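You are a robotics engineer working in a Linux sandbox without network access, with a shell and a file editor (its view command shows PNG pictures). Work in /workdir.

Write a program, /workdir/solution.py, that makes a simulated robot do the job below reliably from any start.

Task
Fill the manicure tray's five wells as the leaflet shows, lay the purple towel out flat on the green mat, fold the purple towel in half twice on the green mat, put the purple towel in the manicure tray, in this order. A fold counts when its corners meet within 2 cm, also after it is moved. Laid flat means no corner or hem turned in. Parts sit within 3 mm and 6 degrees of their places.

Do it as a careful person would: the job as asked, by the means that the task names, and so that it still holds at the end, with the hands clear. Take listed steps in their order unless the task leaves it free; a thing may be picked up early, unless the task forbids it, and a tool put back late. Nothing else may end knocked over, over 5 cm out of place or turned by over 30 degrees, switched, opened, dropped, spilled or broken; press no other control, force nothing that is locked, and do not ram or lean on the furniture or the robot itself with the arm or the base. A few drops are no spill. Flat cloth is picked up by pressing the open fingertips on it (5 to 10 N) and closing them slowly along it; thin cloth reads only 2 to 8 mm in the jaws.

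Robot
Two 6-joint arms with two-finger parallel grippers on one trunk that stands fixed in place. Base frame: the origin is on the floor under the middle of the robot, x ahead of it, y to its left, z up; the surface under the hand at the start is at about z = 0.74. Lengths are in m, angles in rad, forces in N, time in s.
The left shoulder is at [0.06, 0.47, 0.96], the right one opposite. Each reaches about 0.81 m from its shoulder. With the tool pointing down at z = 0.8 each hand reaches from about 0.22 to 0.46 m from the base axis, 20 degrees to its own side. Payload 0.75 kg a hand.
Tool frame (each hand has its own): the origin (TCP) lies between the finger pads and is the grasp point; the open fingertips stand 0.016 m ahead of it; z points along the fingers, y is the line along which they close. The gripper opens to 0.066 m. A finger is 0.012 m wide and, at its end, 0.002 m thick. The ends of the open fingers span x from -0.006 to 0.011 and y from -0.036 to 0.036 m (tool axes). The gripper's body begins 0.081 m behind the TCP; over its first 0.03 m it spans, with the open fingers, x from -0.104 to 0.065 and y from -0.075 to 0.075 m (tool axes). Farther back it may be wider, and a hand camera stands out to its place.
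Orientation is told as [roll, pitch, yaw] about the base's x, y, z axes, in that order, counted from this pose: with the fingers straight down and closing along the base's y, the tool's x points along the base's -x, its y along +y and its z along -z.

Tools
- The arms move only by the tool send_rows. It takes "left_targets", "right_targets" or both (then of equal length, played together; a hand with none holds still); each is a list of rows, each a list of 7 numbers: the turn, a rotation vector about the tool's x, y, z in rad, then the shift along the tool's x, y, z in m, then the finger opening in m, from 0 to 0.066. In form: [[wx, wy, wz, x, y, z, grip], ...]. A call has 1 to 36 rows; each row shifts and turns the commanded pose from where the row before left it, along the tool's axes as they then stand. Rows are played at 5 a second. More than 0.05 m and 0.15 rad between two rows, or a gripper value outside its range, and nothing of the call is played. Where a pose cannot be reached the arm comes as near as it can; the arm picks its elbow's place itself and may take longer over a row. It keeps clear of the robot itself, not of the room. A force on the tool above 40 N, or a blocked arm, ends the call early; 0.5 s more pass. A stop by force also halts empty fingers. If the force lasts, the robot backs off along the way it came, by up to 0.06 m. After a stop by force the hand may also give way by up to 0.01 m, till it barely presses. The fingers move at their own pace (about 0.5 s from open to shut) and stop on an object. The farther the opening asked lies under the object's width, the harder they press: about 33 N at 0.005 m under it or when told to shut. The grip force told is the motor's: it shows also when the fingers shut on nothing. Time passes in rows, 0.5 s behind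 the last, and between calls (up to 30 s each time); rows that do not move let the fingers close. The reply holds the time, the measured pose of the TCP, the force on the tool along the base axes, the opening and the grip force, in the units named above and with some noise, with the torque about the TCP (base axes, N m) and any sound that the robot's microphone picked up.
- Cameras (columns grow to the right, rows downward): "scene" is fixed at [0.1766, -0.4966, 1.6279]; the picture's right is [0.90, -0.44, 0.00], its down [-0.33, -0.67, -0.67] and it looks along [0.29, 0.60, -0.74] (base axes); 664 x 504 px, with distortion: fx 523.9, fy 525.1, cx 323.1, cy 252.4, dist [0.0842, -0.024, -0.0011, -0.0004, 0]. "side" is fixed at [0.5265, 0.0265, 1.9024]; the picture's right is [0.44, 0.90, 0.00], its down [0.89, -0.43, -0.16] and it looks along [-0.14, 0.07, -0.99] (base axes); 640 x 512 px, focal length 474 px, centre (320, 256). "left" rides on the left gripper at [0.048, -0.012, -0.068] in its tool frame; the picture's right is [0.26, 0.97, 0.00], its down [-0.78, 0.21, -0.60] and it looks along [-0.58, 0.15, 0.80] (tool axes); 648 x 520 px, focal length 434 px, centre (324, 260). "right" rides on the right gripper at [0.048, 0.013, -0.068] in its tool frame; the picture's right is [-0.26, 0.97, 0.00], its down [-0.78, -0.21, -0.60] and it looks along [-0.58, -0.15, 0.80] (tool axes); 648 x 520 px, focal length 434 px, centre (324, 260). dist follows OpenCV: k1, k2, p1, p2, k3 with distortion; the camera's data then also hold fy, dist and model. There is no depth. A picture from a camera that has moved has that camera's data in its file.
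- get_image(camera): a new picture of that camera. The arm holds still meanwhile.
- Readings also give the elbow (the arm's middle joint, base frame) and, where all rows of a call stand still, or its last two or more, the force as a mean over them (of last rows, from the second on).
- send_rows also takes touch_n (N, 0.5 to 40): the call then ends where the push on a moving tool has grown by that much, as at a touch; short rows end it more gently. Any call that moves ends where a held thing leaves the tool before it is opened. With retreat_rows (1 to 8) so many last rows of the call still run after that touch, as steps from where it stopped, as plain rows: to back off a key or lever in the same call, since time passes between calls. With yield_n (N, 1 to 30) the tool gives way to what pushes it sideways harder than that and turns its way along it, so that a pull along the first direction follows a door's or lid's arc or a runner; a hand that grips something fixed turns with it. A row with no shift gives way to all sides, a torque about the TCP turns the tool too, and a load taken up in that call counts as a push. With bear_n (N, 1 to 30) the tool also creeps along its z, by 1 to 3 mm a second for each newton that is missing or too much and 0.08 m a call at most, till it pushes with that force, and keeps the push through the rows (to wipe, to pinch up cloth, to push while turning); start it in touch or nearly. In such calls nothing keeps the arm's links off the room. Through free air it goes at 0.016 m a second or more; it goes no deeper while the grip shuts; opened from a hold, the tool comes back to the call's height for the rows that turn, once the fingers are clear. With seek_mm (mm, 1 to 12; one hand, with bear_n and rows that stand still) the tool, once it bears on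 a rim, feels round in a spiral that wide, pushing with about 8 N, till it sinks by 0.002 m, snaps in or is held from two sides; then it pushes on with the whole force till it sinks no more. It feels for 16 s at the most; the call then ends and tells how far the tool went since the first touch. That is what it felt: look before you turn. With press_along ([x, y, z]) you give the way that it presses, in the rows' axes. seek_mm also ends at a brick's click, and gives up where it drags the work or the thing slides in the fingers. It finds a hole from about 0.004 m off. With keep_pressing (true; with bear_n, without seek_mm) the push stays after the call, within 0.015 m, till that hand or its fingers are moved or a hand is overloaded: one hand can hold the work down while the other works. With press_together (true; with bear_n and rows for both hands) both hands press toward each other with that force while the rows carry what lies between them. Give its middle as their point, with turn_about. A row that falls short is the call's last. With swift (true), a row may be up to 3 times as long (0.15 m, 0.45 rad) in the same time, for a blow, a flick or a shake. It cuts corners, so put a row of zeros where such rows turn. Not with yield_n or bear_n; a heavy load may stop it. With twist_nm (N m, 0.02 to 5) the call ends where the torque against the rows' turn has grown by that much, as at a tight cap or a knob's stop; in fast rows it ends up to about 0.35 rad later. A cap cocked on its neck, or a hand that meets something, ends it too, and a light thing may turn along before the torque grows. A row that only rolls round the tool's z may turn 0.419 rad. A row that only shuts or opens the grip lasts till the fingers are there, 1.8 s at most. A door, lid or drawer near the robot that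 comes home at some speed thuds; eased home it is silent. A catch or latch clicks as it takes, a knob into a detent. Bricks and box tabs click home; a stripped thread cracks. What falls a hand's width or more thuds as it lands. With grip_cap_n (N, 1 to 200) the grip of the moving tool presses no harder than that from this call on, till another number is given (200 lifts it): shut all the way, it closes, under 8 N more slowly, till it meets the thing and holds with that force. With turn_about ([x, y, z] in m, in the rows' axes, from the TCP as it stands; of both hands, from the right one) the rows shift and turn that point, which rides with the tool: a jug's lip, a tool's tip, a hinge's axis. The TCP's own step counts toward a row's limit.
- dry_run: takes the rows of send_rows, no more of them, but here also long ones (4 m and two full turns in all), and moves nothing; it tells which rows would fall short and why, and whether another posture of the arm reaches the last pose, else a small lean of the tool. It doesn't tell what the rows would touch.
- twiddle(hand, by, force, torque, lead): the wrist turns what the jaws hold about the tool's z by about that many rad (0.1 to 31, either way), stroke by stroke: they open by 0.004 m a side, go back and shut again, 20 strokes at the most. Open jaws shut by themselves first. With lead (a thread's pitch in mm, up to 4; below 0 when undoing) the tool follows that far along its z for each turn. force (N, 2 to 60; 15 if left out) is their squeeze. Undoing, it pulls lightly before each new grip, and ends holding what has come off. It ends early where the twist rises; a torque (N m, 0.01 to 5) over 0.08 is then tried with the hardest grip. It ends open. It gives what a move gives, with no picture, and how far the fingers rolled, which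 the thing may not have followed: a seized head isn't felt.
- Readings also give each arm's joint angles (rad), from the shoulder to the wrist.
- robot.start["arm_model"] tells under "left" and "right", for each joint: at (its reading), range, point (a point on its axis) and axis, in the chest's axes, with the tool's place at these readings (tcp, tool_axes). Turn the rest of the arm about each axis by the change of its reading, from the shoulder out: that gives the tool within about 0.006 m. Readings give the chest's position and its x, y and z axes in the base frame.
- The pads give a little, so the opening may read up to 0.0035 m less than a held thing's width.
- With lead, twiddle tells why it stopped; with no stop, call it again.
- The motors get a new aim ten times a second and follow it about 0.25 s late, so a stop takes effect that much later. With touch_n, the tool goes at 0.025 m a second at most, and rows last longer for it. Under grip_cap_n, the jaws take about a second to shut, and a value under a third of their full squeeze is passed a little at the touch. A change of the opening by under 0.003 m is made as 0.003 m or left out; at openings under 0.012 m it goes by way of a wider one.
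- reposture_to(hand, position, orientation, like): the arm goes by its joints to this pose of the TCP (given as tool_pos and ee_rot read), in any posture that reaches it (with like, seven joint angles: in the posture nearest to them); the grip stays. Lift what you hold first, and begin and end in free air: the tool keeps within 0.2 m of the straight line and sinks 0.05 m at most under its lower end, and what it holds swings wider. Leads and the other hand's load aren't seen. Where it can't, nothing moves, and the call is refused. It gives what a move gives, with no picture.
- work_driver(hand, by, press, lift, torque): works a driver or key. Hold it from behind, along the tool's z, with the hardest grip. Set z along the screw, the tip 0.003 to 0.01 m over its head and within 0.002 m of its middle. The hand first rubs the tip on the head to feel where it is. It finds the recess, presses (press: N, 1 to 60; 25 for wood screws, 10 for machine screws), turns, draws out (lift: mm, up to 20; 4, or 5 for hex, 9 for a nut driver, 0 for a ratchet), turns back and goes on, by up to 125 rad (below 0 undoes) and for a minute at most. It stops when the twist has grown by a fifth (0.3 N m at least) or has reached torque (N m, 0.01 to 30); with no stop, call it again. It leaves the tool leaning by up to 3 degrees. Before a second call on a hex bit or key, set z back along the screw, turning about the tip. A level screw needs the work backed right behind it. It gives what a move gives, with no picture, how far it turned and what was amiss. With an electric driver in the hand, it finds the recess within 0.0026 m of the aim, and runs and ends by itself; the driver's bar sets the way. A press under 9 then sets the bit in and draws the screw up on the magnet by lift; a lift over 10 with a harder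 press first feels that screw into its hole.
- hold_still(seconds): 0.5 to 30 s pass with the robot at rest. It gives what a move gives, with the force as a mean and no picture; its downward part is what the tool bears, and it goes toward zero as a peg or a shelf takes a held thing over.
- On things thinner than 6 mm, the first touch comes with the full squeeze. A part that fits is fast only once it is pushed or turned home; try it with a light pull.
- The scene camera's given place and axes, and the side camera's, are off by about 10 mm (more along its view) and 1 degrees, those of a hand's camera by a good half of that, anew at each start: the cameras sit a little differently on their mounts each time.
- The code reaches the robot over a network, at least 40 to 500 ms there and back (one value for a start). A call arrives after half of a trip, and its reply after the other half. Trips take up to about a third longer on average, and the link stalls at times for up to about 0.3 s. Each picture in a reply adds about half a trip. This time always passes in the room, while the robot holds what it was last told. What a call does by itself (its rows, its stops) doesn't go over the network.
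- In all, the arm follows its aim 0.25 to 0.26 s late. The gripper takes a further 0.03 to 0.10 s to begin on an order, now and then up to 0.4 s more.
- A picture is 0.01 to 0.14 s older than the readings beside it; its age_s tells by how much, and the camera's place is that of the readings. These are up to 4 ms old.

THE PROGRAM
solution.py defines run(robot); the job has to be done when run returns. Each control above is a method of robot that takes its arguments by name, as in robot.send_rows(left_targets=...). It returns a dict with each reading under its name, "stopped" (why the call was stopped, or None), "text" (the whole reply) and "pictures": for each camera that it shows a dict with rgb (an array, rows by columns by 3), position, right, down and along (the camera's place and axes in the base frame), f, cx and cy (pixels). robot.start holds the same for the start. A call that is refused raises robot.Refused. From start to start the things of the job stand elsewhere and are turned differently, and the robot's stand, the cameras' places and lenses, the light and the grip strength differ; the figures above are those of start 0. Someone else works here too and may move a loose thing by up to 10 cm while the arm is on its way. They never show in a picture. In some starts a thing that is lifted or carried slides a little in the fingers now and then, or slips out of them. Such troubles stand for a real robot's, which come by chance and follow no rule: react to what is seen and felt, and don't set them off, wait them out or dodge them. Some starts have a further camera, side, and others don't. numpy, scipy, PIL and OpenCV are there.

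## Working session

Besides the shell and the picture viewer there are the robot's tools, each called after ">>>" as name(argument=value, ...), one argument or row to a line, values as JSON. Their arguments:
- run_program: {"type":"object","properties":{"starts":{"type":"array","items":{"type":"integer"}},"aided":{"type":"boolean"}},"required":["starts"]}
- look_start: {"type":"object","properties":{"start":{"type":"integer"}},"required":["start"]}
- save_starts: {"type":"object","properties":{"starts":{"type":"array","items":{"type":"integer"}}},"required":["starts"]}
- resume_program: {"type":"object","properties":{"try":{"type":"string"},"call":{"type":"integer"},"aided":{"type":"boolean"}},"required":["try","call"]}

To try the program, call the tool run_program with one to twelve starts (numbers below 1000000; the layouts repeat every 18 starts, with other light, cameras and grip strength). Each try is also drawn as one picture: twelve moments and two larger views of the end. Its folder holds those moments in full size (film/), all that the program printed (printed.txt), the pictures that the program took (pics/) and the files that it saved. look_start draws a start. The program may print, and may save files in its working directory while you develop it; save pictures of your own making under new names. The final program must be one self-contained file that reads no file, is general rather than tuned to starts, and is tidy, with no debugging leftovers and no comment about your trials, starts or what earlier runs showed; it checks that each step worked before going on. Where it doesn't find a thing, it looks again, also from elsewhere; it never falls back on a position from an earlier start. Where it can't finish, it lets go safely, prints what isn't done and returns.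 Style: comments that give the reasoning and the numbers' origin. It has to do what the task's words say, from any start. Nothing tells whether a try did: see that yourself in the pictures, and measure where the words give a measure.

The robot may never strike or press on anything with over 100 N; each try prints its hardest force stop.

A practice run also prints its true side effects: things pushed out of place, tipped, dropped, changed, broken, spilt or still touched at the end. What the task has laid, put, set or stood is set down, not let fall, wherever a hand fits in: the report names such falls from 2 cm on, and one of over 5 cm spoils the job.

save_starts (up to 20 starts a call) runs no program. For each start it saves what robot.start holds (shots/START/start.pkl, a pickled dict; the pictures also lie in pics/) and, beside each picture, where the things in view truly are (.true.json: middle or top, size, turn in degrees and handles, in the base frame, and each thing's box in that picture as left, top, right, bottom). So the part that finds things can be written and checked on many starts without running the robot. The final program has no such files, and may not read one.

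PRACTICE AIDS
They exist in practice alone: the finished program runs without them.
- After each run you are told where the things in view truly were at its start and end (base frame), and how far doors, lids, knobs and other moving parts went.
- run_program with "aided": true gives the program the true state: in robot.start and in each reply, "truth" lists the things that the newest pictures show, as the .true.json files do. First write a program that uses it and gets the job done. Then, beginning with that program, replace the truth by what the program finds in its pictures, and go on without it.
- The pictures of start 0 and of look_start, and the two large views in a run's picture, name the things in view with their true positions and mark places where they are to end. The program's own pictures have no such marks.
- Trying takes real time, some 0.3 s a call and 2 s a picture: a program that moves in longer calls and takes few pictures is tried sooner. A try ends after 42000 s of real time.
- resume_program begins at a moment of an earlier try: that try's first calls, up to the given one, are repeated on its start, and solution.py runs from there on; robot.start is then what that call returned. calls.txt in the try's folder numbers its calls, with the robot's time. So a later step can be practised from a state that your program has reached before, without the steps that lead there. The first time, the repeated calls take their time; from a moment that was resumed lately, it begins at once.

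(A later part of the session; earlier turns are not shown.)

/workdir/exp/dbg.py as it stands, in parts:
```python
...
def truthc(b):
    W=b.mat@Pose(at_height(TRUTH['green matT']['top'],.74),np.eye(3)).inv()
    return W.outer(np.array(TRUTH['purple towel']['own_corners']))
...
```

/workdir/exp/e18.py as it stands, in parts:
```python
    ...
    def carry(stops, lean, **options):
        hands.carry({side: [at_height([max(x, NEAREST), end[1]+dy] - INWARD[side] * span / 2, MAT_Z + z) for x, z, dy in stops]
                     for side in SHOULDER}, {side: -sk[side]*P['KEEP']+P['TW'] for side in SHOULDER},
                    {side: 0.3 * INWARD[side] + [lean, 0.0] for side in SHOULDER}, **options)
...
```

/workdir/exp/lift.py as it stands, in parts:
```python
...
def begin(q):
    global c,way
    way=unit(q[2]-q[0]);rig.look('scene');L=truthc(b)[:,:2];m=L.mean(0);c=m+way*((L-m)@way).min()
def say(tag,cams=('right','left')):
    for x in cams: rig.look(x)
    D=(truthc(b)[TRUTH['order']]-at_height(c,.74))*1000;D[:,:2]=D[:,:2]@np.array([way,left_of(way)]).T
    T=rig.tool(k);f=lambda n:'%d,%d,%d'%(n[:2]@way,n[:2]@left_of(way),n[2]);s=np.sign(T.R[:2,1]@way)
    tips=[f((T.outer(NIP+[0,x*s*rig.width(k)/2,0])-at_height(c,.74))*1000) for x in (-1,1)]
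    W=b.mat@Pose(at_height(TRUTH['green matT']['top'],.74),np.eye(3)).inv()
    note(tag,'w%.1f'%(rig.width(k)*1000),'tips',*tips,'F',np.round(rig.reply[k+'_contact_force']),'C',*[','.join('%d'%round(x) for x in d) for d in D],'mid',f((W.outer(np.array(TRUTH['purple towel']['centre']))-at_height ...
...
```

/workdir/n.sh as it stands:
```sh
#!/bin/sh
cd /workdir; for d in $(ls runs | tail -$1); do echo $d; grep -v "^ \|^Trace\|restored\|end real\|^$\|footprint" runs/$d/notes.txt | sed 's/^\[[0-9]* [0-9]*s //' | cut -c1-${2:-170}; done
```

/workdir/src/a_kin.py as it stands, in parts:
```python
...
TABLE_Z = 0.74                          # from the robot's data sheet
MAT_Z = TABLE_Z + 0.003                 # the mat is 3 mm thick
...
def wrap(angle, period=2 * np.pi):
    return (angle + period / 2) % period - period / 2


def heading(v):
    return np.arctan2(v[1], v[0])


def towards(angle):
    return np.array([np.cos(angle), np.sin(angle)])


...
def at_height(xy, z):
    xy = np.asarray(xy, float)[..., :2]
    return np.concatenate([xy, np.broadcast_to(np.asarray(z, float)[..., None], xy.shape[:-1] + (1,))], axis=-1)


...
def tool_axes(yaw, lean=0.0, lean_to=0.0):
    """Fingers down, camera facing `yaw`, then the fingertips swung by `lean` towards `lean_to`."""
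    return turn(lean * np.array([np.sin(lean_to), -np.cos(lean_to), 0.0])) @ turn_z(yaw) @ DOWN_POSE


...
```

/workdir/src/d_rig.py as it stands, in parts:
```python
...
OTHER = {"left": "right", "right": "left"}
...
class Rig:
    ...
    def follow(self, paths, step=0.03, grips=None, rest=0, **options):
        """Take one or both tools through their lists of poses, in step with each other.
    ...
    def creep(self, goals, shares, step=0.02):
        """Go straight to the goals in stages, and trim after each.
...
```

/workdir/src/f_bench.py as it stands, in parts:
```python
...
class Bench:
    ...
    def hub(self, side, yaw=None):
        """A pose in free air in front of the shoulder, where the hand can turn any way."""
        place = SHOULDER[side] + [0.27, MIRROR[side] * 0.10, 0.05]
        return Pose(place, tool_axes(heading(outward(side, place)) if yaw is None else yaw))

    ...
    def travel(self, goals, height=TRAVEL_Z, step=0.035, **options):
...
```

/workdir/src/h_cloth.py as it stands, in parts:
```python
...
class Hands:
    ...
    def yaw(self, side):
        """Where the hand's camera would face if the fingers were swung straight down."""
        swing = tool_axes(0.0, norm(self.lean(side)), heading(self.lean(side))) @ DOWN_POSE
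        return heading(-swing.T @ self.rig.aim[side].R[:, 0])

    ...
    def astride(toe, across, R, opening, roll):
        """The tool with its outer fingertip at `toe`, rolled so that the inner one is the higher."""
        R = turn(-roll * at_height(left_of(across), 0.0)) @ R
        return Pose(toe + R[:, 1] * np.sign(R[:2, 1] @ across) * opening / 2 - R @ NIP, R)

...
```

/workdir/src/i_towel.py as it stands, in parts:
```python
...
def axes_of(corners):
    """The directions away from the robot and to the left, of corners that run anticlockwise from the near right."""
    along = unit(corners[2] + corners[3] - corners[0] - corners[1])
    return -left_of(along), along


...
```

>>> resume_program(
  try="066_start38",
  call=457,
  aided=true,
)

```text
start 38: the program ran to its end; ended at 881 s after 22 calls; force stops 0; side effects: man towel is still touched; picture: runs/082_start38/film.png
truly, at the start (base frame, m): manicure tray middle [0.6, 0.459, 0.751], turned 2.0 degrees; red polish bottle middle [0.36, 0.207, 0.775], turned -31.0 degrees; remover bottle middle [0.385, 0.361, 0.789], turned 8.0 degrees; cuticle cream jar middle [0.405, 0.465, 0.76], turned -149.0 degrees; pink polish bottle middle [0.385, -0.377, 0.775], turned -110.0 degrees; nail buffer block middle [0.378, -0.27, 0.785], turned 90.0 degrees; purple towel middle [0.584, -0.3, 0.762], its own corners [[0.534, -0.203, 0.743], [0.549, -0.337, 0.742], [0.652, -0.415, 0.743], [0.621, -0.148, 0.747]], 28% lying open; green mat top [0.561, 0.07, 0.743], turned 90.0 degrees; manicure tray top [0.568, 0.458, 0.746], turned 92.0 degrees
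truly, at the end (base frame, m): manicure tray middle [0.598, 0.459, 0.751], turned 3.0 degrees; red polish bottle middle [0.704, 0.408, 0.783], turned -88.0 degrees; remover bottle middle [0.697, 0.563, 0.797], turned -88.0 degrees; cuticle cream jar middle [0.702, 0.461, 0.768], turned 80.0 degrees; pink polish bottle middle [0.706, 0.36, 0.783], turned -87.0 degrees; nail buffer block middle [0.699, 0.514, 0.793], turned 2.0 degrees; purple towel middle [0.463, 0.0, 0.799], its own corners [[0.42, -0.027, 0.879], [0.43, -0.043, 0.912], [0.429, -0.032, 0.902], [0.426, -0.019, 0.857]], 17% lying open; green mat top [0.561, 0.07, 0.743], turned 90.0 degrees; manicure tray top [0.567, 0.458, 0.746], turned 93.0 degrees
[22 880s v11] end real 92 cpu 1 MB 167
```

```bash
cd /workdir && ./n.sh 2; python3 show.py 6 0.5 081_38 5:11 082_38 5:11
```

```text
081_start38
v0] RESULT VAR SG=-1;k='right';begin(Q[0]);way=towards(heading(way)+.25);scoop([(-8,0),(10,0),(18,20),(38,5),(48,2)])
v3] room 0.018767818075483333
v4] near w59.8 tips -14,0,11 20,0,60 F [-6. -4.  6.] C 6,-2,6 3,1,15 -1,-5,29 15,-1,29 mid 116,-30,15
v5] -8,0 w59.6 tips -8,0,4 25,0,52 F [-7. -7.  8.] C 6,-2,6 3,1,15 -1,-5,29 15,-1,29 mid 116,-30,15
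v6] 10,0 w59.8 tips 10,0,4 44,0,53 F [-5. -6.  4.] C 13,-2,6 3,2,15 0,-4,28 15,-1,29 mid 116,-30,15
v7] 18,20 w59.8 tips 14,0,10 49,0,59 F [-2. -2. -8.] C 17,0,13 6,2,24 2,-5,35 15,0,33 mid 117,-29,15
v8] 38,5 w59.6 tips 38,-2,9 72,-1,58 F [-6. -7.  5.] C 44,-3,9 17,5,28 11,-4,46 22,2,43 mid 118,-30,15
v9] 48,2 w59.3 tips 50,-2,8 83,-2,57 F [-7. -7.  7.] C 55,-4,9 20,5,33 16,-5,51 25,2,47 mid 119,-30,16
v10] shut w8.0 tips 50,-1,12 56,-1,18 F [5. 5. 0.] C 54,-2,9 17,3,41 9,-6,53 21,-1,50 mid 114,-29,16
v11] one w7.6 tips 100,0,118 106,0,122 F [-9. -9. -0.] C 2,7,14 79,5,159 76,-5,173 85,1,165 mid 122,-22,51
082_start38
v0] RESULT VAR SG=-1;k='right';begin(Q[0]);way=towards(heading(way)+.25);scoop([(-8,-6),(8,-6),(20,-6),(32,-3),(45,0)],1.04)
v3] room 0.010295174725629241
v4] near w59.8 tips -13,0,11 16,0,63 F [-6. -4.  7.] C 6,-2,6 3,1,15 -1,-5,29 15,-1,29 mid 116,-30,15
v5] -8,-6 w58.7 tips -7,-3,3 21,-3,54 F [-10. -10.  15.] C 6,-2,6 3,1,15 -1,-5,29 15,-1,29 mid 116,-30,15
v6] 8,-6 w58.7 tips 7,-8,4 36,-9,55 F [ -8. -14.  15.] C 11,-2,6 3,1,15 -1,-5,29 15,-1,29 mid 116,-31,15
v7] 20,-6 w58.7 tips 18,-10,4 47,-11,55 F [ -9. -12.  13.] C 21,-5,6 4,3,15 0,-4,28 15,0,29 mid 117,-30,15
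v8] 32,-3 w59.1 tips 29,-10,4 58,-10,55 F [ -8. -11.  10.] C 33,-4,6 12,3,17 0,-6,32 19,-2,44 mid 118,-30,16
v9] 45,0 w59.6 tips 42,-7,4 72,-7,55 F [-7. -8.  7.] C 46,-1,6 25,5,17 3,-7,42 21,-3,50 mid 118,-30,16
v10] shut w10.3 tips 43,0,9 50,0,17 F [-0.  0.  0.] C 44,8,8 27,10,25 5,-3,53 17,1,47 mid 111,-27,16
v11] one w9.9 tips 98,0,118 107,0,123 F [-9. -9. -1.] C 98,8,117 88,11,139 77,-4,172 87,0,162 mid 129,-19,59
```

View /workdir/v/m.png

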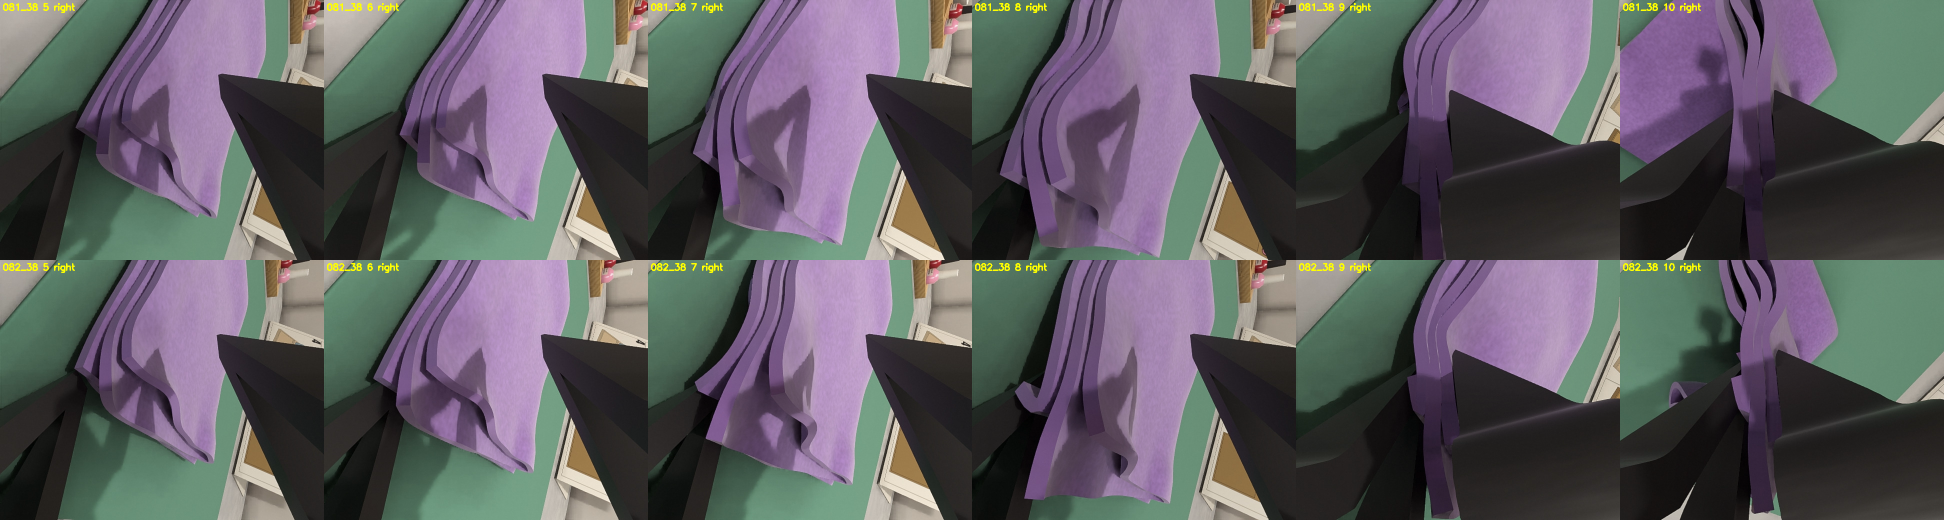

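```bash
cd /workdir && cat >> exp/lift.py <<'E'
def slice_in(path,roll=.96,w=.06,step=.004):
    global c
    ax=np.array(axes_of(Q[0]));c=truthc(b)[TRUTH['order']][0,:2]
    def T(x,y,z,w=w,r=roll): return h.astride(at_height(c+np.array([x,y])@ax/1000,MAT_Z+z/1000),way,tool_axes(heading(way)+np.pi/2*SG),w,r)
    x,y,z=path[0]
    b.travel({k:T(x,y-10,80),OTHER[k]:b.hub(OTHER[k])},TABLE_Z+.16,grips={k:w})
    rig.creep({k:T(x,y-3,8)},[.4,.7,1.])
    for p in path:
        rig.follow({k:[T(*p)]},step);say(str(p),[k])
    x,y,z=p
    rig.follow({k:[T(x,y,z+12,0.,.85)]},.002,grips={k:0},grip_cap_n=200,rest=3);say('shut',[k])
    h.holding[k]=wrap(h.yaw(k)-heading(way));rig.trim[k][:]=0
    h.carry({k:[at_height(c+a*way,MAT_Z+z) for a,z in ((.06,.06),(.105,.12))]},{k:heading(way)},{k:.5*way},step=.018);say('one',[k])
E
cat > queue.txt <<'E'
SG=-1;k='right';begin(Q[0]);way=towards(heading(way)+.25);slice_in([(110,-8,-4),(90,-1,-4),(65,5,-4),(40,11,-4),(30,20,-2),(30,35,0)])
E
```

```text
(no output)
```

>>> resume_program(
  try="066_start38",
  call=457,
  aided=true,
)

```text
start 38: the program ran to its end; ended at 882 s after 23 calls; force stops 0; side effects: man towel is still touched; picture: runs/083_start38/film.png
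truly, at the start (base frame, m): manicure tray middle [0.6, 0.459, 0.751], turned 2.0 degrees; red polish bottle middle [0.36, 0.207, 0.775], turned -31.0 degrees; remover bottle middle [0.385, 0.361, 0.789], turned 8.0 degrees; cuticle cream jar middle [0.405, 0.465, 0.76], turned -149.0 degrees; pink polish bottle middle [0.385, -0.377, 0.775], turned -110.0 degrees; nail buffer block middle [0.378, -0.27, 0.785], turned 90.0 degrees; purple towel middle [0.584, -0.3, 0.762], its own corners [[0.534, -0.203, 0.743], [0.549, -0.337, 0.742], [0.652, -0.415, 0.743], [0.621, -0.148, 0.747]], 28% lying open; green mat top [0.561, 0.07, 0.743], turned 90.0 degrees; manicure tray top [0.568, 0.458, 0.746], turned 92.0 degrees
truly, at the end (base frame, m): manicure tray middle [0.598, 0.459, 0.751], turned 3.0 degrees; red polish bottle middle [0.704, 0.408, 0.783], turned -88.0 degrees; remover bottle middle [0.697, 0.563, 0.797], turned -88.0 degrees; cuticle cream jar middle [0.702, 0.461, 0.768], turned 80.0 degrees; pink polish bottle middle [0.706, 0.36, 0.783], turned -87.0 degrees; nail buffer block middle [0.699, 0.514, 0.793], turned 2.0 degrees; purple towel middle [0.457, 0.013, 0.801], its own corners [[0.382, -0.019, 0.881], [0.393, -0.011, 0.902], [0.396, 0.002, 0.894], [0.392, -0.035, 0.861]], 18% lying open; green mat top [0.561, 0.07, 0.743], turned 90.0 degrees; manicure tray top [0.567, 0.458, 0.746], turned 93.0 degrees
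[23 881s v11] end real 105 cpu 1 MB 167
```

```bash
cd /workdir && ./n.sh 1; python3 show.py 4 0.7 083_38 3:11
```

```text
083_start38
v0] RESULT VAR SG=-1;k='right';begin(Q[0]);way=towards(heading(way)+.25);slice_in([(110,-8,-4),(90,-1,-4),(65,5,-4),(40,11,-4),(30,20,-2),(30,35,0)])
v4] (110, -8, -4) w59.3 tips 36,-105,3 70,-106,52 F [-11.  -7.  10.] C 0,0,6 -4,3,15 -7,-4,29 7,1,29 mid 111,-28,15
v5] (90, -1, -4) w58.9 tips 34,-100,4 67,-101,52 F [12.  4. -1.] C 0,0,6 -4,3,15 -7,-4,29 7,1,29 mid 111,-28,15
v6] (65, 5, -4) w58.9 tips 27,-81,4 60,-81,52 F [11.  2. -0.] C 0,0,6 -4,3,15 -7,-4,29 7,1,29 mid 111,-28,15
v7] (40, 11, -4) w58.9 tips 22,-58,4 55,-59,52 F [11.  1.  1.] C 0,0,6 -3,3,15 -7,-4,29 8,1,29 mid 111,-28,15
v8] (30, 20, -2) w59.1 tips 25,-46,4 59,-47,52 F [ 8.  0. -1.] C 1,0,6 -3,4,14 -6,-1,28 9,2,29 mid 110,-28,15
v9] (30, 35, 0) w59.8 tips 44,-13,4 78,-12,53 F [-6. -6.  4.] C 19,30,6 15,34,15 11,30,30 27,31,33 mid 120,-16,15
v10] shut w9.2 tips 44,-13,10 50,-13,17 F [ 1.  2. -0.] C 15,27,6 13,37,25 14,30,44 27,31,40 mid 116,-16,16
v11] one w8.7 tips 98,0,118 106,0,122 F [ -9. -11.  -0.] C 65,36,121 76,51,141 87,43,162 101,45,154 mid 132,-8,61
```

View /workdir/v/m.png

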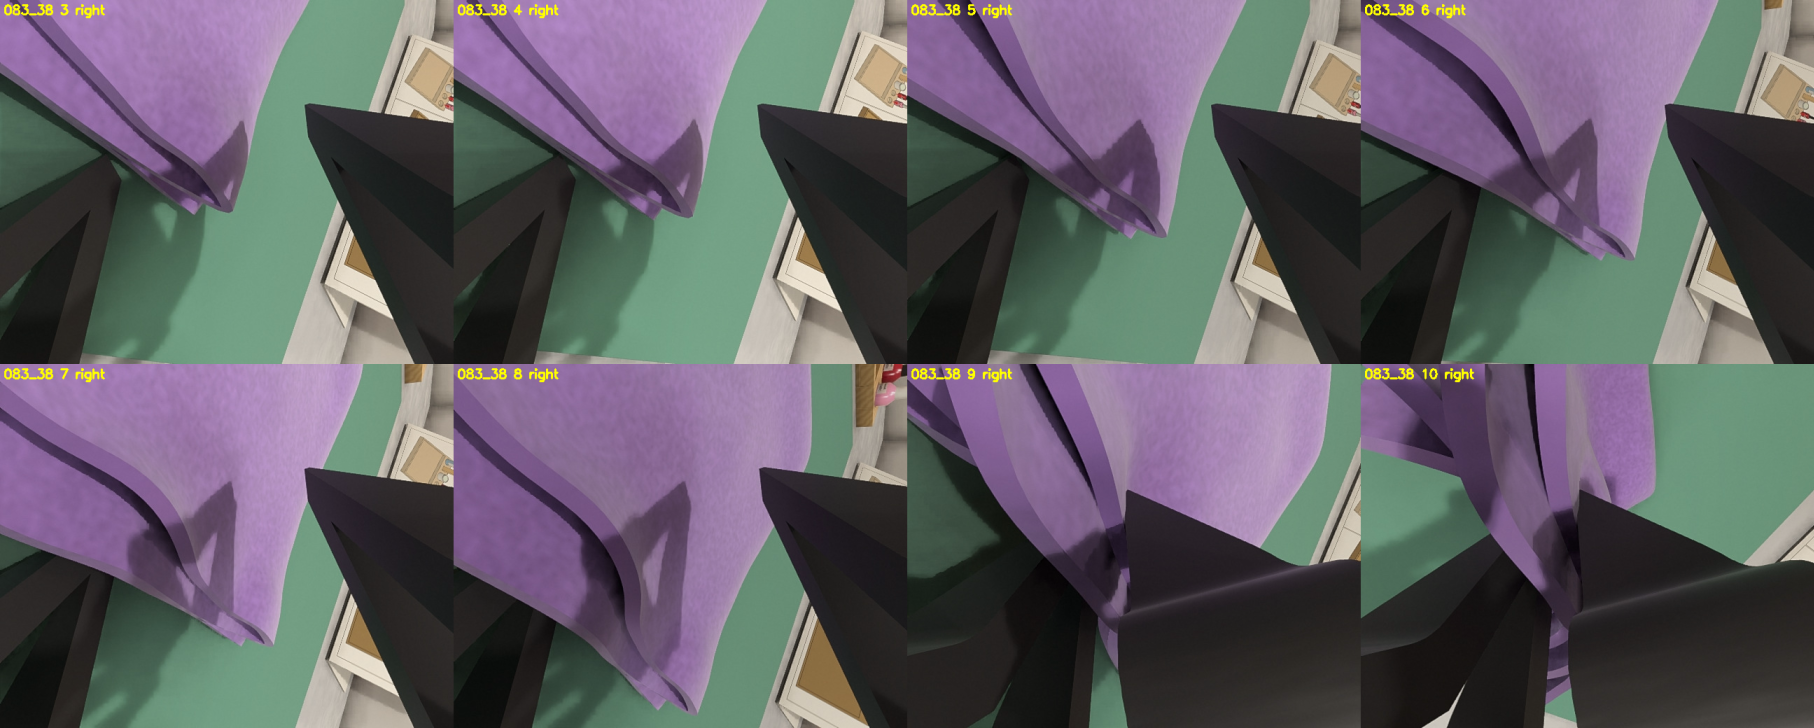

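```bash
cd /workdir && wc -l src/*.py && cat src/i_towel.py
```

```text
   180 src/a_kin.py
   215 src/b_view.py
   261 src/c_calib.py
   199 src/d_rig.py
   270 src/e_parts.py
   277 src/f_bench.py
   425 src/g_filling.py
   383 src/h_cloth.py
   378 src/i_towel.py
    26 src/j_job.py
  2614 total


# ======================================================================================
# Steps 2 to 4: the towel
# ======================================================================================

INWARD = {side: np.array([0.0, MIRROR[side]]) for side in SHOULDER}   # from each hand towards the other
ATTEMPTS = 14    # cloth never falls the same way twice, so a poor fold is undone and made anew
MEET = 0.0185    # the 2 cm within which the corners have to meet, less the error of measuring
NEAREST = 0.23   # cloth that hangs nearer than this would touch the robot's plinth
# Round the second fold the outer layer has half a circle of one layer's thickness farther to go, so its
# corners fall short of the inner ones. Jaws that close SLANT radians askew for the first fold shift the
# layers by a third of that, which shares the shortfall out between the strip's two ends.
SHORTFALL, SLANT = 3 * LAYER, 0.4


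def round_about(point, radius):
    return point[:2] + radius * circle(12)


def axes_of(corners):
    """The directions away from the robot and to the left, of corners that run anticlockwise from the near right."""
    along = unit(corners[2] + corners[3] - corners[0] - corners[1])
    return -left_of(along), along


def with_bottom_corner(found):
    """The stacked corners that were found (x along the packet's short side), and the hidden one under them."""
    if len(found):
        top = found[np.argmax(found @ [0.7, 0.7, 1.0]), :2]
        offsets = found[:, :2] - top
        inner = found[(norm(offsets) > 0.01) | (offsets.sum(axis=1) < -0.003), :2]   # not the top corner or its shadow
    if not len(found) or not len(inner):
        raise Setback("its corners cannot be made out")
    # An inner corner that does not show lies a layer's thickness behind the other. Top and bottom share the shortfall.
    behind = inner[:, 1].min() + inner[:, 1].max() + LAYER * (np.ptp(inner, axis=0).max() < 0.004)
    return np.vstack([inner, top, [inner[:, 0].mean() + 0.005, behind + SHORTFALL - top[1]]])


class Towel:
    """Lays the towel out, folds it twice and puts it in the tray."""

    def __init__(self, bench):
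        self.bench, self.rig, self.hands = bench, bench.rig, Hands(bench)
        self.last_seen = bench.mat.p if bench.heap is None else bench.heap.data.mean(axis=0)
        self.open_ground = np.array([max(bench.mat.p[0] - 0.085, 0.43), 0.0])   # both hands reach it, and the edge is far
        bench.heap = None

    def run(self):
        for _ in range(ATTEMPTS):
            try:
                self.put_down()
                strip = self.fold_lengthwise(self.lay_flat())
                self.stow(*self.even_out(self.fold_across(strip)))
                return
            except Setback as setback:
                print(f"towel: {setback}")
        raise Failure("the towel could not be folded neatly and put in the tray")

    def put_down(self):
        """Lower whatever is held to the mat and let go of it."""
        hands = self.hands
        empty = [side for side in SHOULDER if side not in hands.holding or self.rig.width(side) < NO_CLOTH]
        if empty:
            hands.let_go({side: np.zeros(2) for side in empty})
            self.bench.travel({side: self.bench.hub(side) for side in empty})
        if hands.holding:
            nips = {side: np.maximum(hands.nip(side), [0, -1, MAT_Z + 0.36]) for side in hands.holding}
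            middle = np.mean(list(nips.values()), axis=0)
            self.last_seen = np.array([self.bench.mat.p[0] - 0.04, 0.03, middle[2]])
            spots = {side: self.last_seen + 0.9 * (nip - middle) for side, nip in nips.items()}
            hands.carry({side: [nips[side], spot, at_height(spot, MAT_Z + 0.04)] for side, spot in spots.items()})
            hands.let_go({side: np.zeros(2) for side in spots})

    def see(self, spots, distance=0.4, z=MAT_Z + LAYER / 2):
        """The towel's footprint, looked for among the spots first, with all its rim seen twice if may be."""
        views = []
        for _ in range(4):
            views += self.hands.glance(spots, views, distance)
            try:
                shape = Footprint(views, z)
            except Setback:
                views = self.bench.sweep()
                shape = Footprint(views, z)
            spots = shape.rim()
            if np.min(sum(view.shows(view.project(at_height(spots, z))) for view in views)) >= 2:
                break
        self.last_seen = shape.middle
        return shape

    def see_end(self, point, radius, z=MAT_Z + LAYER / 2):
        """The footprint round a point where the towel lies while a hand holds up the rest of it."""
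        views = []
        for _ in range(2):
            views += self.hands.glance(round_about(point, radius), views, 0.28)
        return Footprint(views, z)

    # ---- laying out ----

    def lay_flat(self):
        """Drape the towel by a long hem until it is seen to lie flat on the mat. Returns its corners."""
        shape, drapes = self.see(round_about(self.last_seen, 0.17)), 0
        for _ in range(8):
            if self.lies_flat(shape):
                return shape.quad()
            hem = self.free_hem(shape) if shape.area > 0.7 * TOWEL.prod() and drapes < 3 else None
            if hem is None:
                shape, drapes = self.open_out(shape), 0
                hem = self.free_hem(shape)
            if hem is not None:
                shape, drapes = self.spread(*hem), drapes + 1
        raise Setback("it would not lie flat")

    def lies_flat(self, shape):
        """A turned-in hem makes a side short, and a turned-in corner leaves the place bare where the hems meet."""
        corners = shape.quad()
        sides = norm(corners - np.roll(corners, -1, axis=0))
        return (shape.area > 0.96 * TOWEL.prod() and np.all(np.abs(sides - np.tile(TOWEL, 2)) < 0.012)
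                and cdist(corners, shape.outline).min(axis=1).max() < 0.012
                and np.all(np.abs(self.bench.mat.inner(at_height(corners, 0.0))[:, :2]) < LANDMARKS["mat"][:2] / 2)
                and all(plan is not NO_PINCH for plan in self.ridge_plans(corners).values()))

    def free_hem(self, shape):
        """(pinch plans, span, face) for the best long hem that lies free from corner to corner, or None."""
        best = (np.inf, None)
        for right, left in itertools.permutations([corner for corner in shape.corners() if corner[2] < 2.4], 2):
            length = norm(left[0] - right[0])
            if left[0][1] - right[0][1] < 0.12 or not TOWEL[1] - 0.07 < length < TOWEL[1] + 0.025:
                continue
            share = shape.hem_share(right[0], left[0])
            # Lifted by this hem, the side that is up now faces the way in which the cloth lies from it.
            face = 0.0 if (shape.middle - right[0]) @ left_of(left[0] - right[0]) < 0 else np.pi
            # The far edge of a towel that lies double is a fold and no hem.
            if share > 0.6 and (face == 0 or shape.area > 0.7 * TOWEL.prod()):
                plans = {side: self.hands.pinch_plan(side, *corner[:2], slack=0.7, ending=face)
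                         for side, corner in (("left", left), ("right", right))}
                cost = (0.3 * sum(plan.cost for plan in plans.values()) - 2 * share + 20 * abs(length - TOWEL[1])
                        + max(left[2], 1.9) + max(right[2], 1.9) + 0.1 * face)
                if cost < best[0]:
                    best = (cost, (plans, min(length, TOWEL[1]) - 0.024, face))
        return best[1]

    def spread(self, plans, span, face):
        """Lift the towel by the ends of a long hem and drape it over the mat."""
        mat = self.bench.mat.p
        far = min(mat[0] + TOWEL[0] / 2, 0.685)   # the right arm reaches no corner beyond that
        middle = np.array([far - TOWEL[0] / 2, mat[1] - 0.01])
        self.hands.pinch(plans)
        self.drape(span, TOWEL[0] - HELD, [far - 0.022, middle[1]], {side: face for side in SHOULDER})
        self.hands.let_go({side: unit([1.0, 0.0] - 0.5 * INWARD[side]) for side in SHOULDER})
        return self.see(middle + 0.75 * TOWEL * circle(4), 0.45)

    def drape(self, span, drop, end, faces):
        """Hang the cloth, `drop` long, between the hands and draw it over the table's front edge up to `end`.

        The edge strokes it smooth, and its free parts trail towards the robot.
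        """
        def carry(*stops, **options):
            self.hands.carry({side: [at_height([x, end[1]] - INWARD[side] * (span - slack) / 2, MAT_Z + z)
                                     for x, z, slack in stops] for side in SHOULDER},
                             faces, {side: 0.55 * INWARD[side] for side in SHOULDER}, **options)

        front = self.bench.mat.p[0] + TABLE_FRONT
        before = max(front - 0.03, NEAREST)
        slack = max(0.02, span - norm(self.hands.nip("left") - self.hands.nip("right")))
        carry((front + 0.15, 0.2, slack), (front + 0.13, drop + 0.07, 0.02))
        carry((before, drop + 0.05, 0.0), rest=2)
        self.hands.spy("stretched", SHOULDER)
        shares = np.array([0.2, 0.4, 0.6, 0.75, 0.88])
        radii = drop - 0.05 + shares * (end[0] - front - drop + 0.05)
        carry((before, drop - 0.05, 0.0), *zip(front + radii * np.sin(shares * np.pi / 2), radii * np.cos(shares * np.pi / 2),
                                               0 * shares), (end[0], 0.02, 0.0), step=0.018)
        self.hands.spy("draped", SHOULDER)

    def open_out(self, shape):
        """Turn a heap into two overlapping triangles, the upper one with a free long hem.

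        However the towel is held, its lowest point is a corner; and held by a corner, its
        lowest point is the opposite one. Draped by those two, it folds along its diagonal.
        """
        hands = self.hands
        grips = [(side, hands.pinch_plan(side, point, inward, 2, slack=1.2), angle)
                 for point, inward, angle in shape.corners() for side in SHOULDER]
        if not grips:
            raise Setback("no place to take hold of it was found")
        side, plan, _ = min(grips, key=lambda grip: grip[1].cost + abs(grip[2] - 1.6) + np.random.uniform(0, 0.3))
        hands.pinch({side: plan})
        if norm(shape.middle - self.bench.tray.p[:2]) < 0.2:   # straight up, so as not to drag it over the bottles
            hands.carry({side: [at_height(shape.middle, MAT_Z + z) for z in (0.17, 0.4)]})
        for _ in range(6):
            length = self.hang(side)
            self.take_lowest_corner(side, length)
            if length > norm(TOWEL) - 0.05:
                break
            hands.carry({side: [at_height(hands.nip(side)[:2] - 0.25 * length * INWARD[side], MAT_Z + 0.04)]},
                        leans={side: 0.5 * INWARD[side]})
            hands.let_go({side: -INWARD[side]})
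            side = OTHER[side]
        else:
            raise Setback("it would not hang by one corner")
        drop = TOWEL.prod() / norm(TOWEL)
        end = np.array([self.bench.mat.p[0] + 0.06, 0.04])
        self.drape(length - HELD - 0.025, drop, end, self.facing_each_other())
        hands.let_go({side: -INWARD[side] for side in SHOULDER})
        return self.see(end + [[0, -0.25], [0, 0.25], [-drop, -0.1], [-drop, 0.1]], 0.45)

    def facing_each_other(self):
        """Faces that put a finger of each holding hand, whichever needs less of the wrist, towards the other hand."""
        return {side: -np.copysign(np.pi / 2, offset) for side, offset in self.hands.holding.items()}

    def hang(self, side):
        """Let the towel hang free from one hand, and see with the other how far down it reaches."""
        hands, bench, other = self.hands, self.bench, OTHER[side]
        top = at_height(self.open_ground - 0.03 * INWARD[side], MAT_Z + norm(TOWEL) + 0.05)
        bench.travel({other: bench.hub(other)})
        hands.carry({side: [top + (hands.nip(side) - top) * [0.7, 0.7, 0.55], top]}, self.facing_each_other(), step=0.03)
        views = []
        for x, y in ((0.27, 0.36), (0.5, 0.3)):
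            post = np.array([x, y * MIRROR[side], TRAVEL_Z])
            bench.travel({other: hands.pose_at(other, post, heading(top - post), 0.55 * unit((top - post)[:2]))}, rest=1)
            views.append(self.rig.look(other))
        views += bench.fixed_views()
        column = Grid(top - 0.14, top + 0.14, 0.008).xy.reshape(-1, 2)
        points = np.vstack([at_height(column, z) for z in np.arange(MAT_Z + 0.01, top[2] - 0.15, 0.008)])
        points = points[painted_share(views, [view.paint("purple") for view in views], points) > 0.9]
        if not len(points):
            raise Setback("it is not seen to hang from the hand")
        # The very tip is too thin and dark to show.
        return min(self.rig.tool(side).outer(NIP)[2] - points[:, 2].min() + 0.015, norm(TOWEL) - HELD)

    def take_lowest_corner(self, side, length):
        """Trail the hanging towel so that its lowest corner comes to lie flat, and pinch that with the other hand."""
        hands, way, spot = self.hands, INWARD[side], self.open_ground
        stops = ((0.09, length), (-0.03, length - 0.05), (-0.12, length - 0.11), (-0.45 * length, 0.55 * length))
        hands.carry({side: [at_height(spot + y * way, MAT_Z + z) for y, z in stops]}, self.facing_each_other(),
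                    {side: 0.4 * way}, step=0.022)
        corners = [corner for corner in self.see_end(spot, 0.1).corners()
                   if norm(corner[0] - spot) < 0.2 and corner[0][0] > self.bench.mat.p[0] + TABLE_FRONT + 0.04]
        if not corners:
            raise Setback("its lowest corner is not to be seen")
        point, inward, _ = max(corners, key=lambda corner: norm(corner[0] - hands.nip(side)[:2]) - 0.03 * max(corner[2], 1.8))
        hands.pinch({OTHER[side]: hands.pinch_plan(OTHER[side], point, inward, slack=1.2)})

    # ---- folding ----

    def ridge_plans(self, corners):
        """Pinches just inside the middles of the short hems."""
        away, along = axes_of(corners)
        middles = {"right": corners[:2].mean(axis=0), "left": corners[2:].mean(axis=0)}
        return {side: self.hands.ridge_plan(side, middle + MIRROR[side] * 0.022 * along, towards(heading(away) - SLANT))
                for side, middle in middles.items()}

    def fold_lengthwise(self, corners):
        """Lift the towel by its middle line, so that it hangs double, and lay it down so. Returns the strip."""
        def carry(stops, lean, **options):
            hands.carry({side: [at_height([max(x, NEAREST), end[1]] - INWARD[side] * span / 2, MAT_Z + z) for x, z in stops]
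                         for side in SHOULDER}, {side: -SLANT for side in SHOULDER},
                        {side: 0.3 * INWARD[side] + [lean, 0.0] for side in SHOULDER}, **options)

        hands, mat = self.hands, self.bench.mat.p
        end = np.array([max(mat[0] - 0.025, 0.46), mat[1] + 0.015])
        hands.pinch(self.ridge_plans(corners))
        span = norm(hands.nip("left") - hands.nip("right")) - 0.003
        carry([(corners[:, 0].mean(), 0.16), (end[0] - 0.24, 0.175)], 0.0, step=0.02, rest=2)
        hands.spy("hung", SHOULDER)
        # The hems touch down on a shallow slope, so that both of them trail and neither is tucked under.
        carry([(end[0] - 0.21, 0.135), (end[0] - 0.13, 0.1), (end[0] - 0.06, 0.06), (end[0], 0.02)], -0.5, step=0.012)
        hands.let_go({side: np.array([1.0, 0.0]) for side in SHOULDER})
        strip = self.see(end + [[-0.14, -0.2], [0, -0.2], [0, 0.2], [-0.14, 0.2]], 0.36, MAT_Z + 1.5 * LAYER)
        return strip.oblong(TOWEL * [0.5, 1], 0.025)   # the pinches leave bulges in the fold

    def fold_across(self, corners):
        """Bring the strip's left end over onto its right one. Returns the packet."""
        def carry(*stops):
            for x, share, z, lean in stops:
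                hands.carry({side: [at_height(end + x * away + share * length * along, MAT_Z + z)]},
                            {side: heading(-along)}, {side: lean * along}, step=0.014)

        hands, side = self.hands, "left"
        away, along = axes_of(corners)
        hands.pinch({side: hands.pinch_plan(side, corners[3] + 0.053 * away, -along, 2, 0.1)})
        inset = 0.053 * away + 0.054 * along
        end = corners[0] + inset
        length = norm(end - hands.nip(side)[:2])
        carry((0, 0.93, 0.06, 0.3), (0.003, 0.8, 0.09, 0.6), (0.01, 0.6, 0.12, 0.6), (0.015, 0.45, 0.15, 0.5),
              (0.015, 0.33, 0.165, 0.4))
        hands.spy("high", [side])
        end = self.see_end(corners[0] + 0.03 * (away + along), 0.06, MAT_Z + 2 * LAYER).corner_near(corners[0], away, along)
        end = end + inset
        self.bench.travel({OTHER[side]: self.bench.hub(OTHER[side])})
        carry((0.012, 0.17, 0.13, 0.2), (0.006, 0.06, 0.08, 0), (0, 0.015, 0.05, 0))
        hands.settle({side: at_height(end, MAT_Z + 0.024)})
        hands.let_go({side: -along})
        return self.see_packet(end + 0.025 * away + 0.05 * along)

    def see_packet(self, middle):
        """The corners of the twice folded towel's outline. A layer that has slipped away shows in it."""
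        return self.see(round_about(middle, 0.12), 0.28, MAT_Z + 2 * LAYER).oblong(TOWEL / 2, 0.012)

    def loose_corners(self, side, corners):
        """Where the towel's own four corners lie, near the first corner of the packet's outline."""
        bench, views = self.bench, []
        point, inward = bench.ground(corners[0]) + UP * 3 * LAYER, unit(corners[2] - corners[0])
        for tool in self.hands.close_posts(side, point, inward):
            bench.travel({side: tool, OTHER[side]: bench.hub(OTHER[side])}, MAT_Z + 0.14, rest=1)
            views.append(self.rig.look(side))
        bench.register(views)
        frame = Pose(point, turn_z(heading(axes_of(corners)[0])))
        return frame.outer(at_height(with_bottom_corner(find_corners(views, frame)), 0.0))[:, :2]

    # ---- putting away ----

    def berth(self, size):
        """Where in the tray the packet's loose corners are to lie, and the direction of its diagonal from there."""
        tray = self.bench.tray
        middle = tray.outer(at_height(np.mean(COMPARTMENT, axis=0), 0.0))[:2]
        diagonal = tray.R[:2, :2] @ size
        diagonal *= np.sign(diagonal @ outward("left", middle)[:2])   # so the hand ends at the nearer corner
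        return middle - diagonal / 2, unit(diagonal)

    def lift_packet(self, corners, loose, height):
        """Lift the packet by its four loose corners, which keeps them together, until it hangs."""
        way, middle = unit(corners[2] - corners[0]), loose.mean(axis=0)
        corner = middle + way * ((loose - middle) @ way).min()
        self.hands.pinch({"left": self.hands.pinch_plan("left", corner + 0.016 * way, way, 4, 0.25)})
        self.swing_packet(corner, way, [(0.105, 0.12)], step=0.018)
        # Half way up, a layer that was missed still lies where it was. One that drops out later takes 1 to 2 mm with it.
        width, bared = self.rig.width("left"), at_height(round_about(corner + 0.04 * way, 0.008), MAT_Z + LAYER)
        for view in self.hands.glance(round_about(corner + 0.04 * way, 0.05), [], 0.28):
            if painted_share([view], [view.paint("purple")], bared, 1).mean() > 0.5:
                raise Setback("its bottom layer was left behind")
        self.bench.travel({"right": self.bench.hub("right")})
        self.swing_packet(corner, way, [(0.175, 0.2), (0.235, 0.265), (0.235, height)], step=0.018)
        if self.rig.width("left") < width - 0.001:
            raise Setback("one of its layers has slipped out of the fingers")

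    def swing_packet(self, corner, way, stops, lean=0.0, **options):
        """Carry the held corners through stops that are given as distance from a place along a way, and height."""
        self.hands.carry({"left": [at_height(corner + ahead * way, MAT_Z + z) for ahead, z in stops]},
                         {"left": heading(way)}, {"left": lean * way}, **options)

    def lay_packet(self, corner, way):
        """Trail the hanging packet down so that its loose corners come to lie at a place. Returns it, those first."""
        self.swing_packet(corner, way, [(0.22, 0.22), (0.175, 0.18), (0.115, 0.125), (0.06, 0.068)], 0.5, step=0.012)
        self.hands.settle({"left": self.bench.ground(corner + 0.034 * way) + UP * 0.018})
        self.hands.let_go({"left": -0.6 * way})
        corners = self.see_packet(corner + 0.125 * way)
        return np.roll(corners, -np.argmin(corners @ way), axis=0)

    def even_out(self, corners):
        """See that the corners meet. Where they nearly do, hanging the packet by them draws its layers into line."""
        for lifts_left in (2, 1, 0):
            loose = self.loose_corners("right", corners)
            if pdist(loose).max() < MEET:
                return corners, loose
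            if pdist(loose).max() > MEET + 0.003 * lifts_left:
                break
            goal, way = corners[0] + [0.0, 0.05], unit(corners[2] - corners[0])
            self.lift_packet(corners, loose, 0.27)
            self.swing_packet(goal, way, [(0.22, 0.27)], step=0.02, rest=3)
            corners = self.lay_packet(goal, way)
        raise Setback("its corners do not meet")

    def stow(self, corners, loose):
        bench = self.bench
        if not bench.tray_in_place(self.hands.glance(round_about(bench.tray.p, 0.16), [], 0.4)):
            bench.sweep()
            bench.places = {part: bench.tray @ part.well for part in PARTS}
        goal, way = self.berth(np.array(axes_of(corners)) @ (corners[2] - corners[0]))
        self.lift_packet(corners, loose, 0.36)   # so it hangs clear of the bottles
        self.swing_packet(goal, way, [(0.22, 0.36)], step=0.02, rest=3)
        if not bench.tray_in_place([self.rig.look("left")] + bench.fixed_views()):
            raise Setback("the tray is no longer where it was")
        corners = self.lay_packet(goal, way)
        if box_distance(bench.tray.inner(at_height(corners, 0.0))[:, :2], *COMPARTMENT).max() > 0.015:
            raise Setback("it hangs over the tray's brim")
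        if pdist(self.loose_corners("left", corners)).max() > MEET:
            raise Setback("its corners have come apart in the tray")
```

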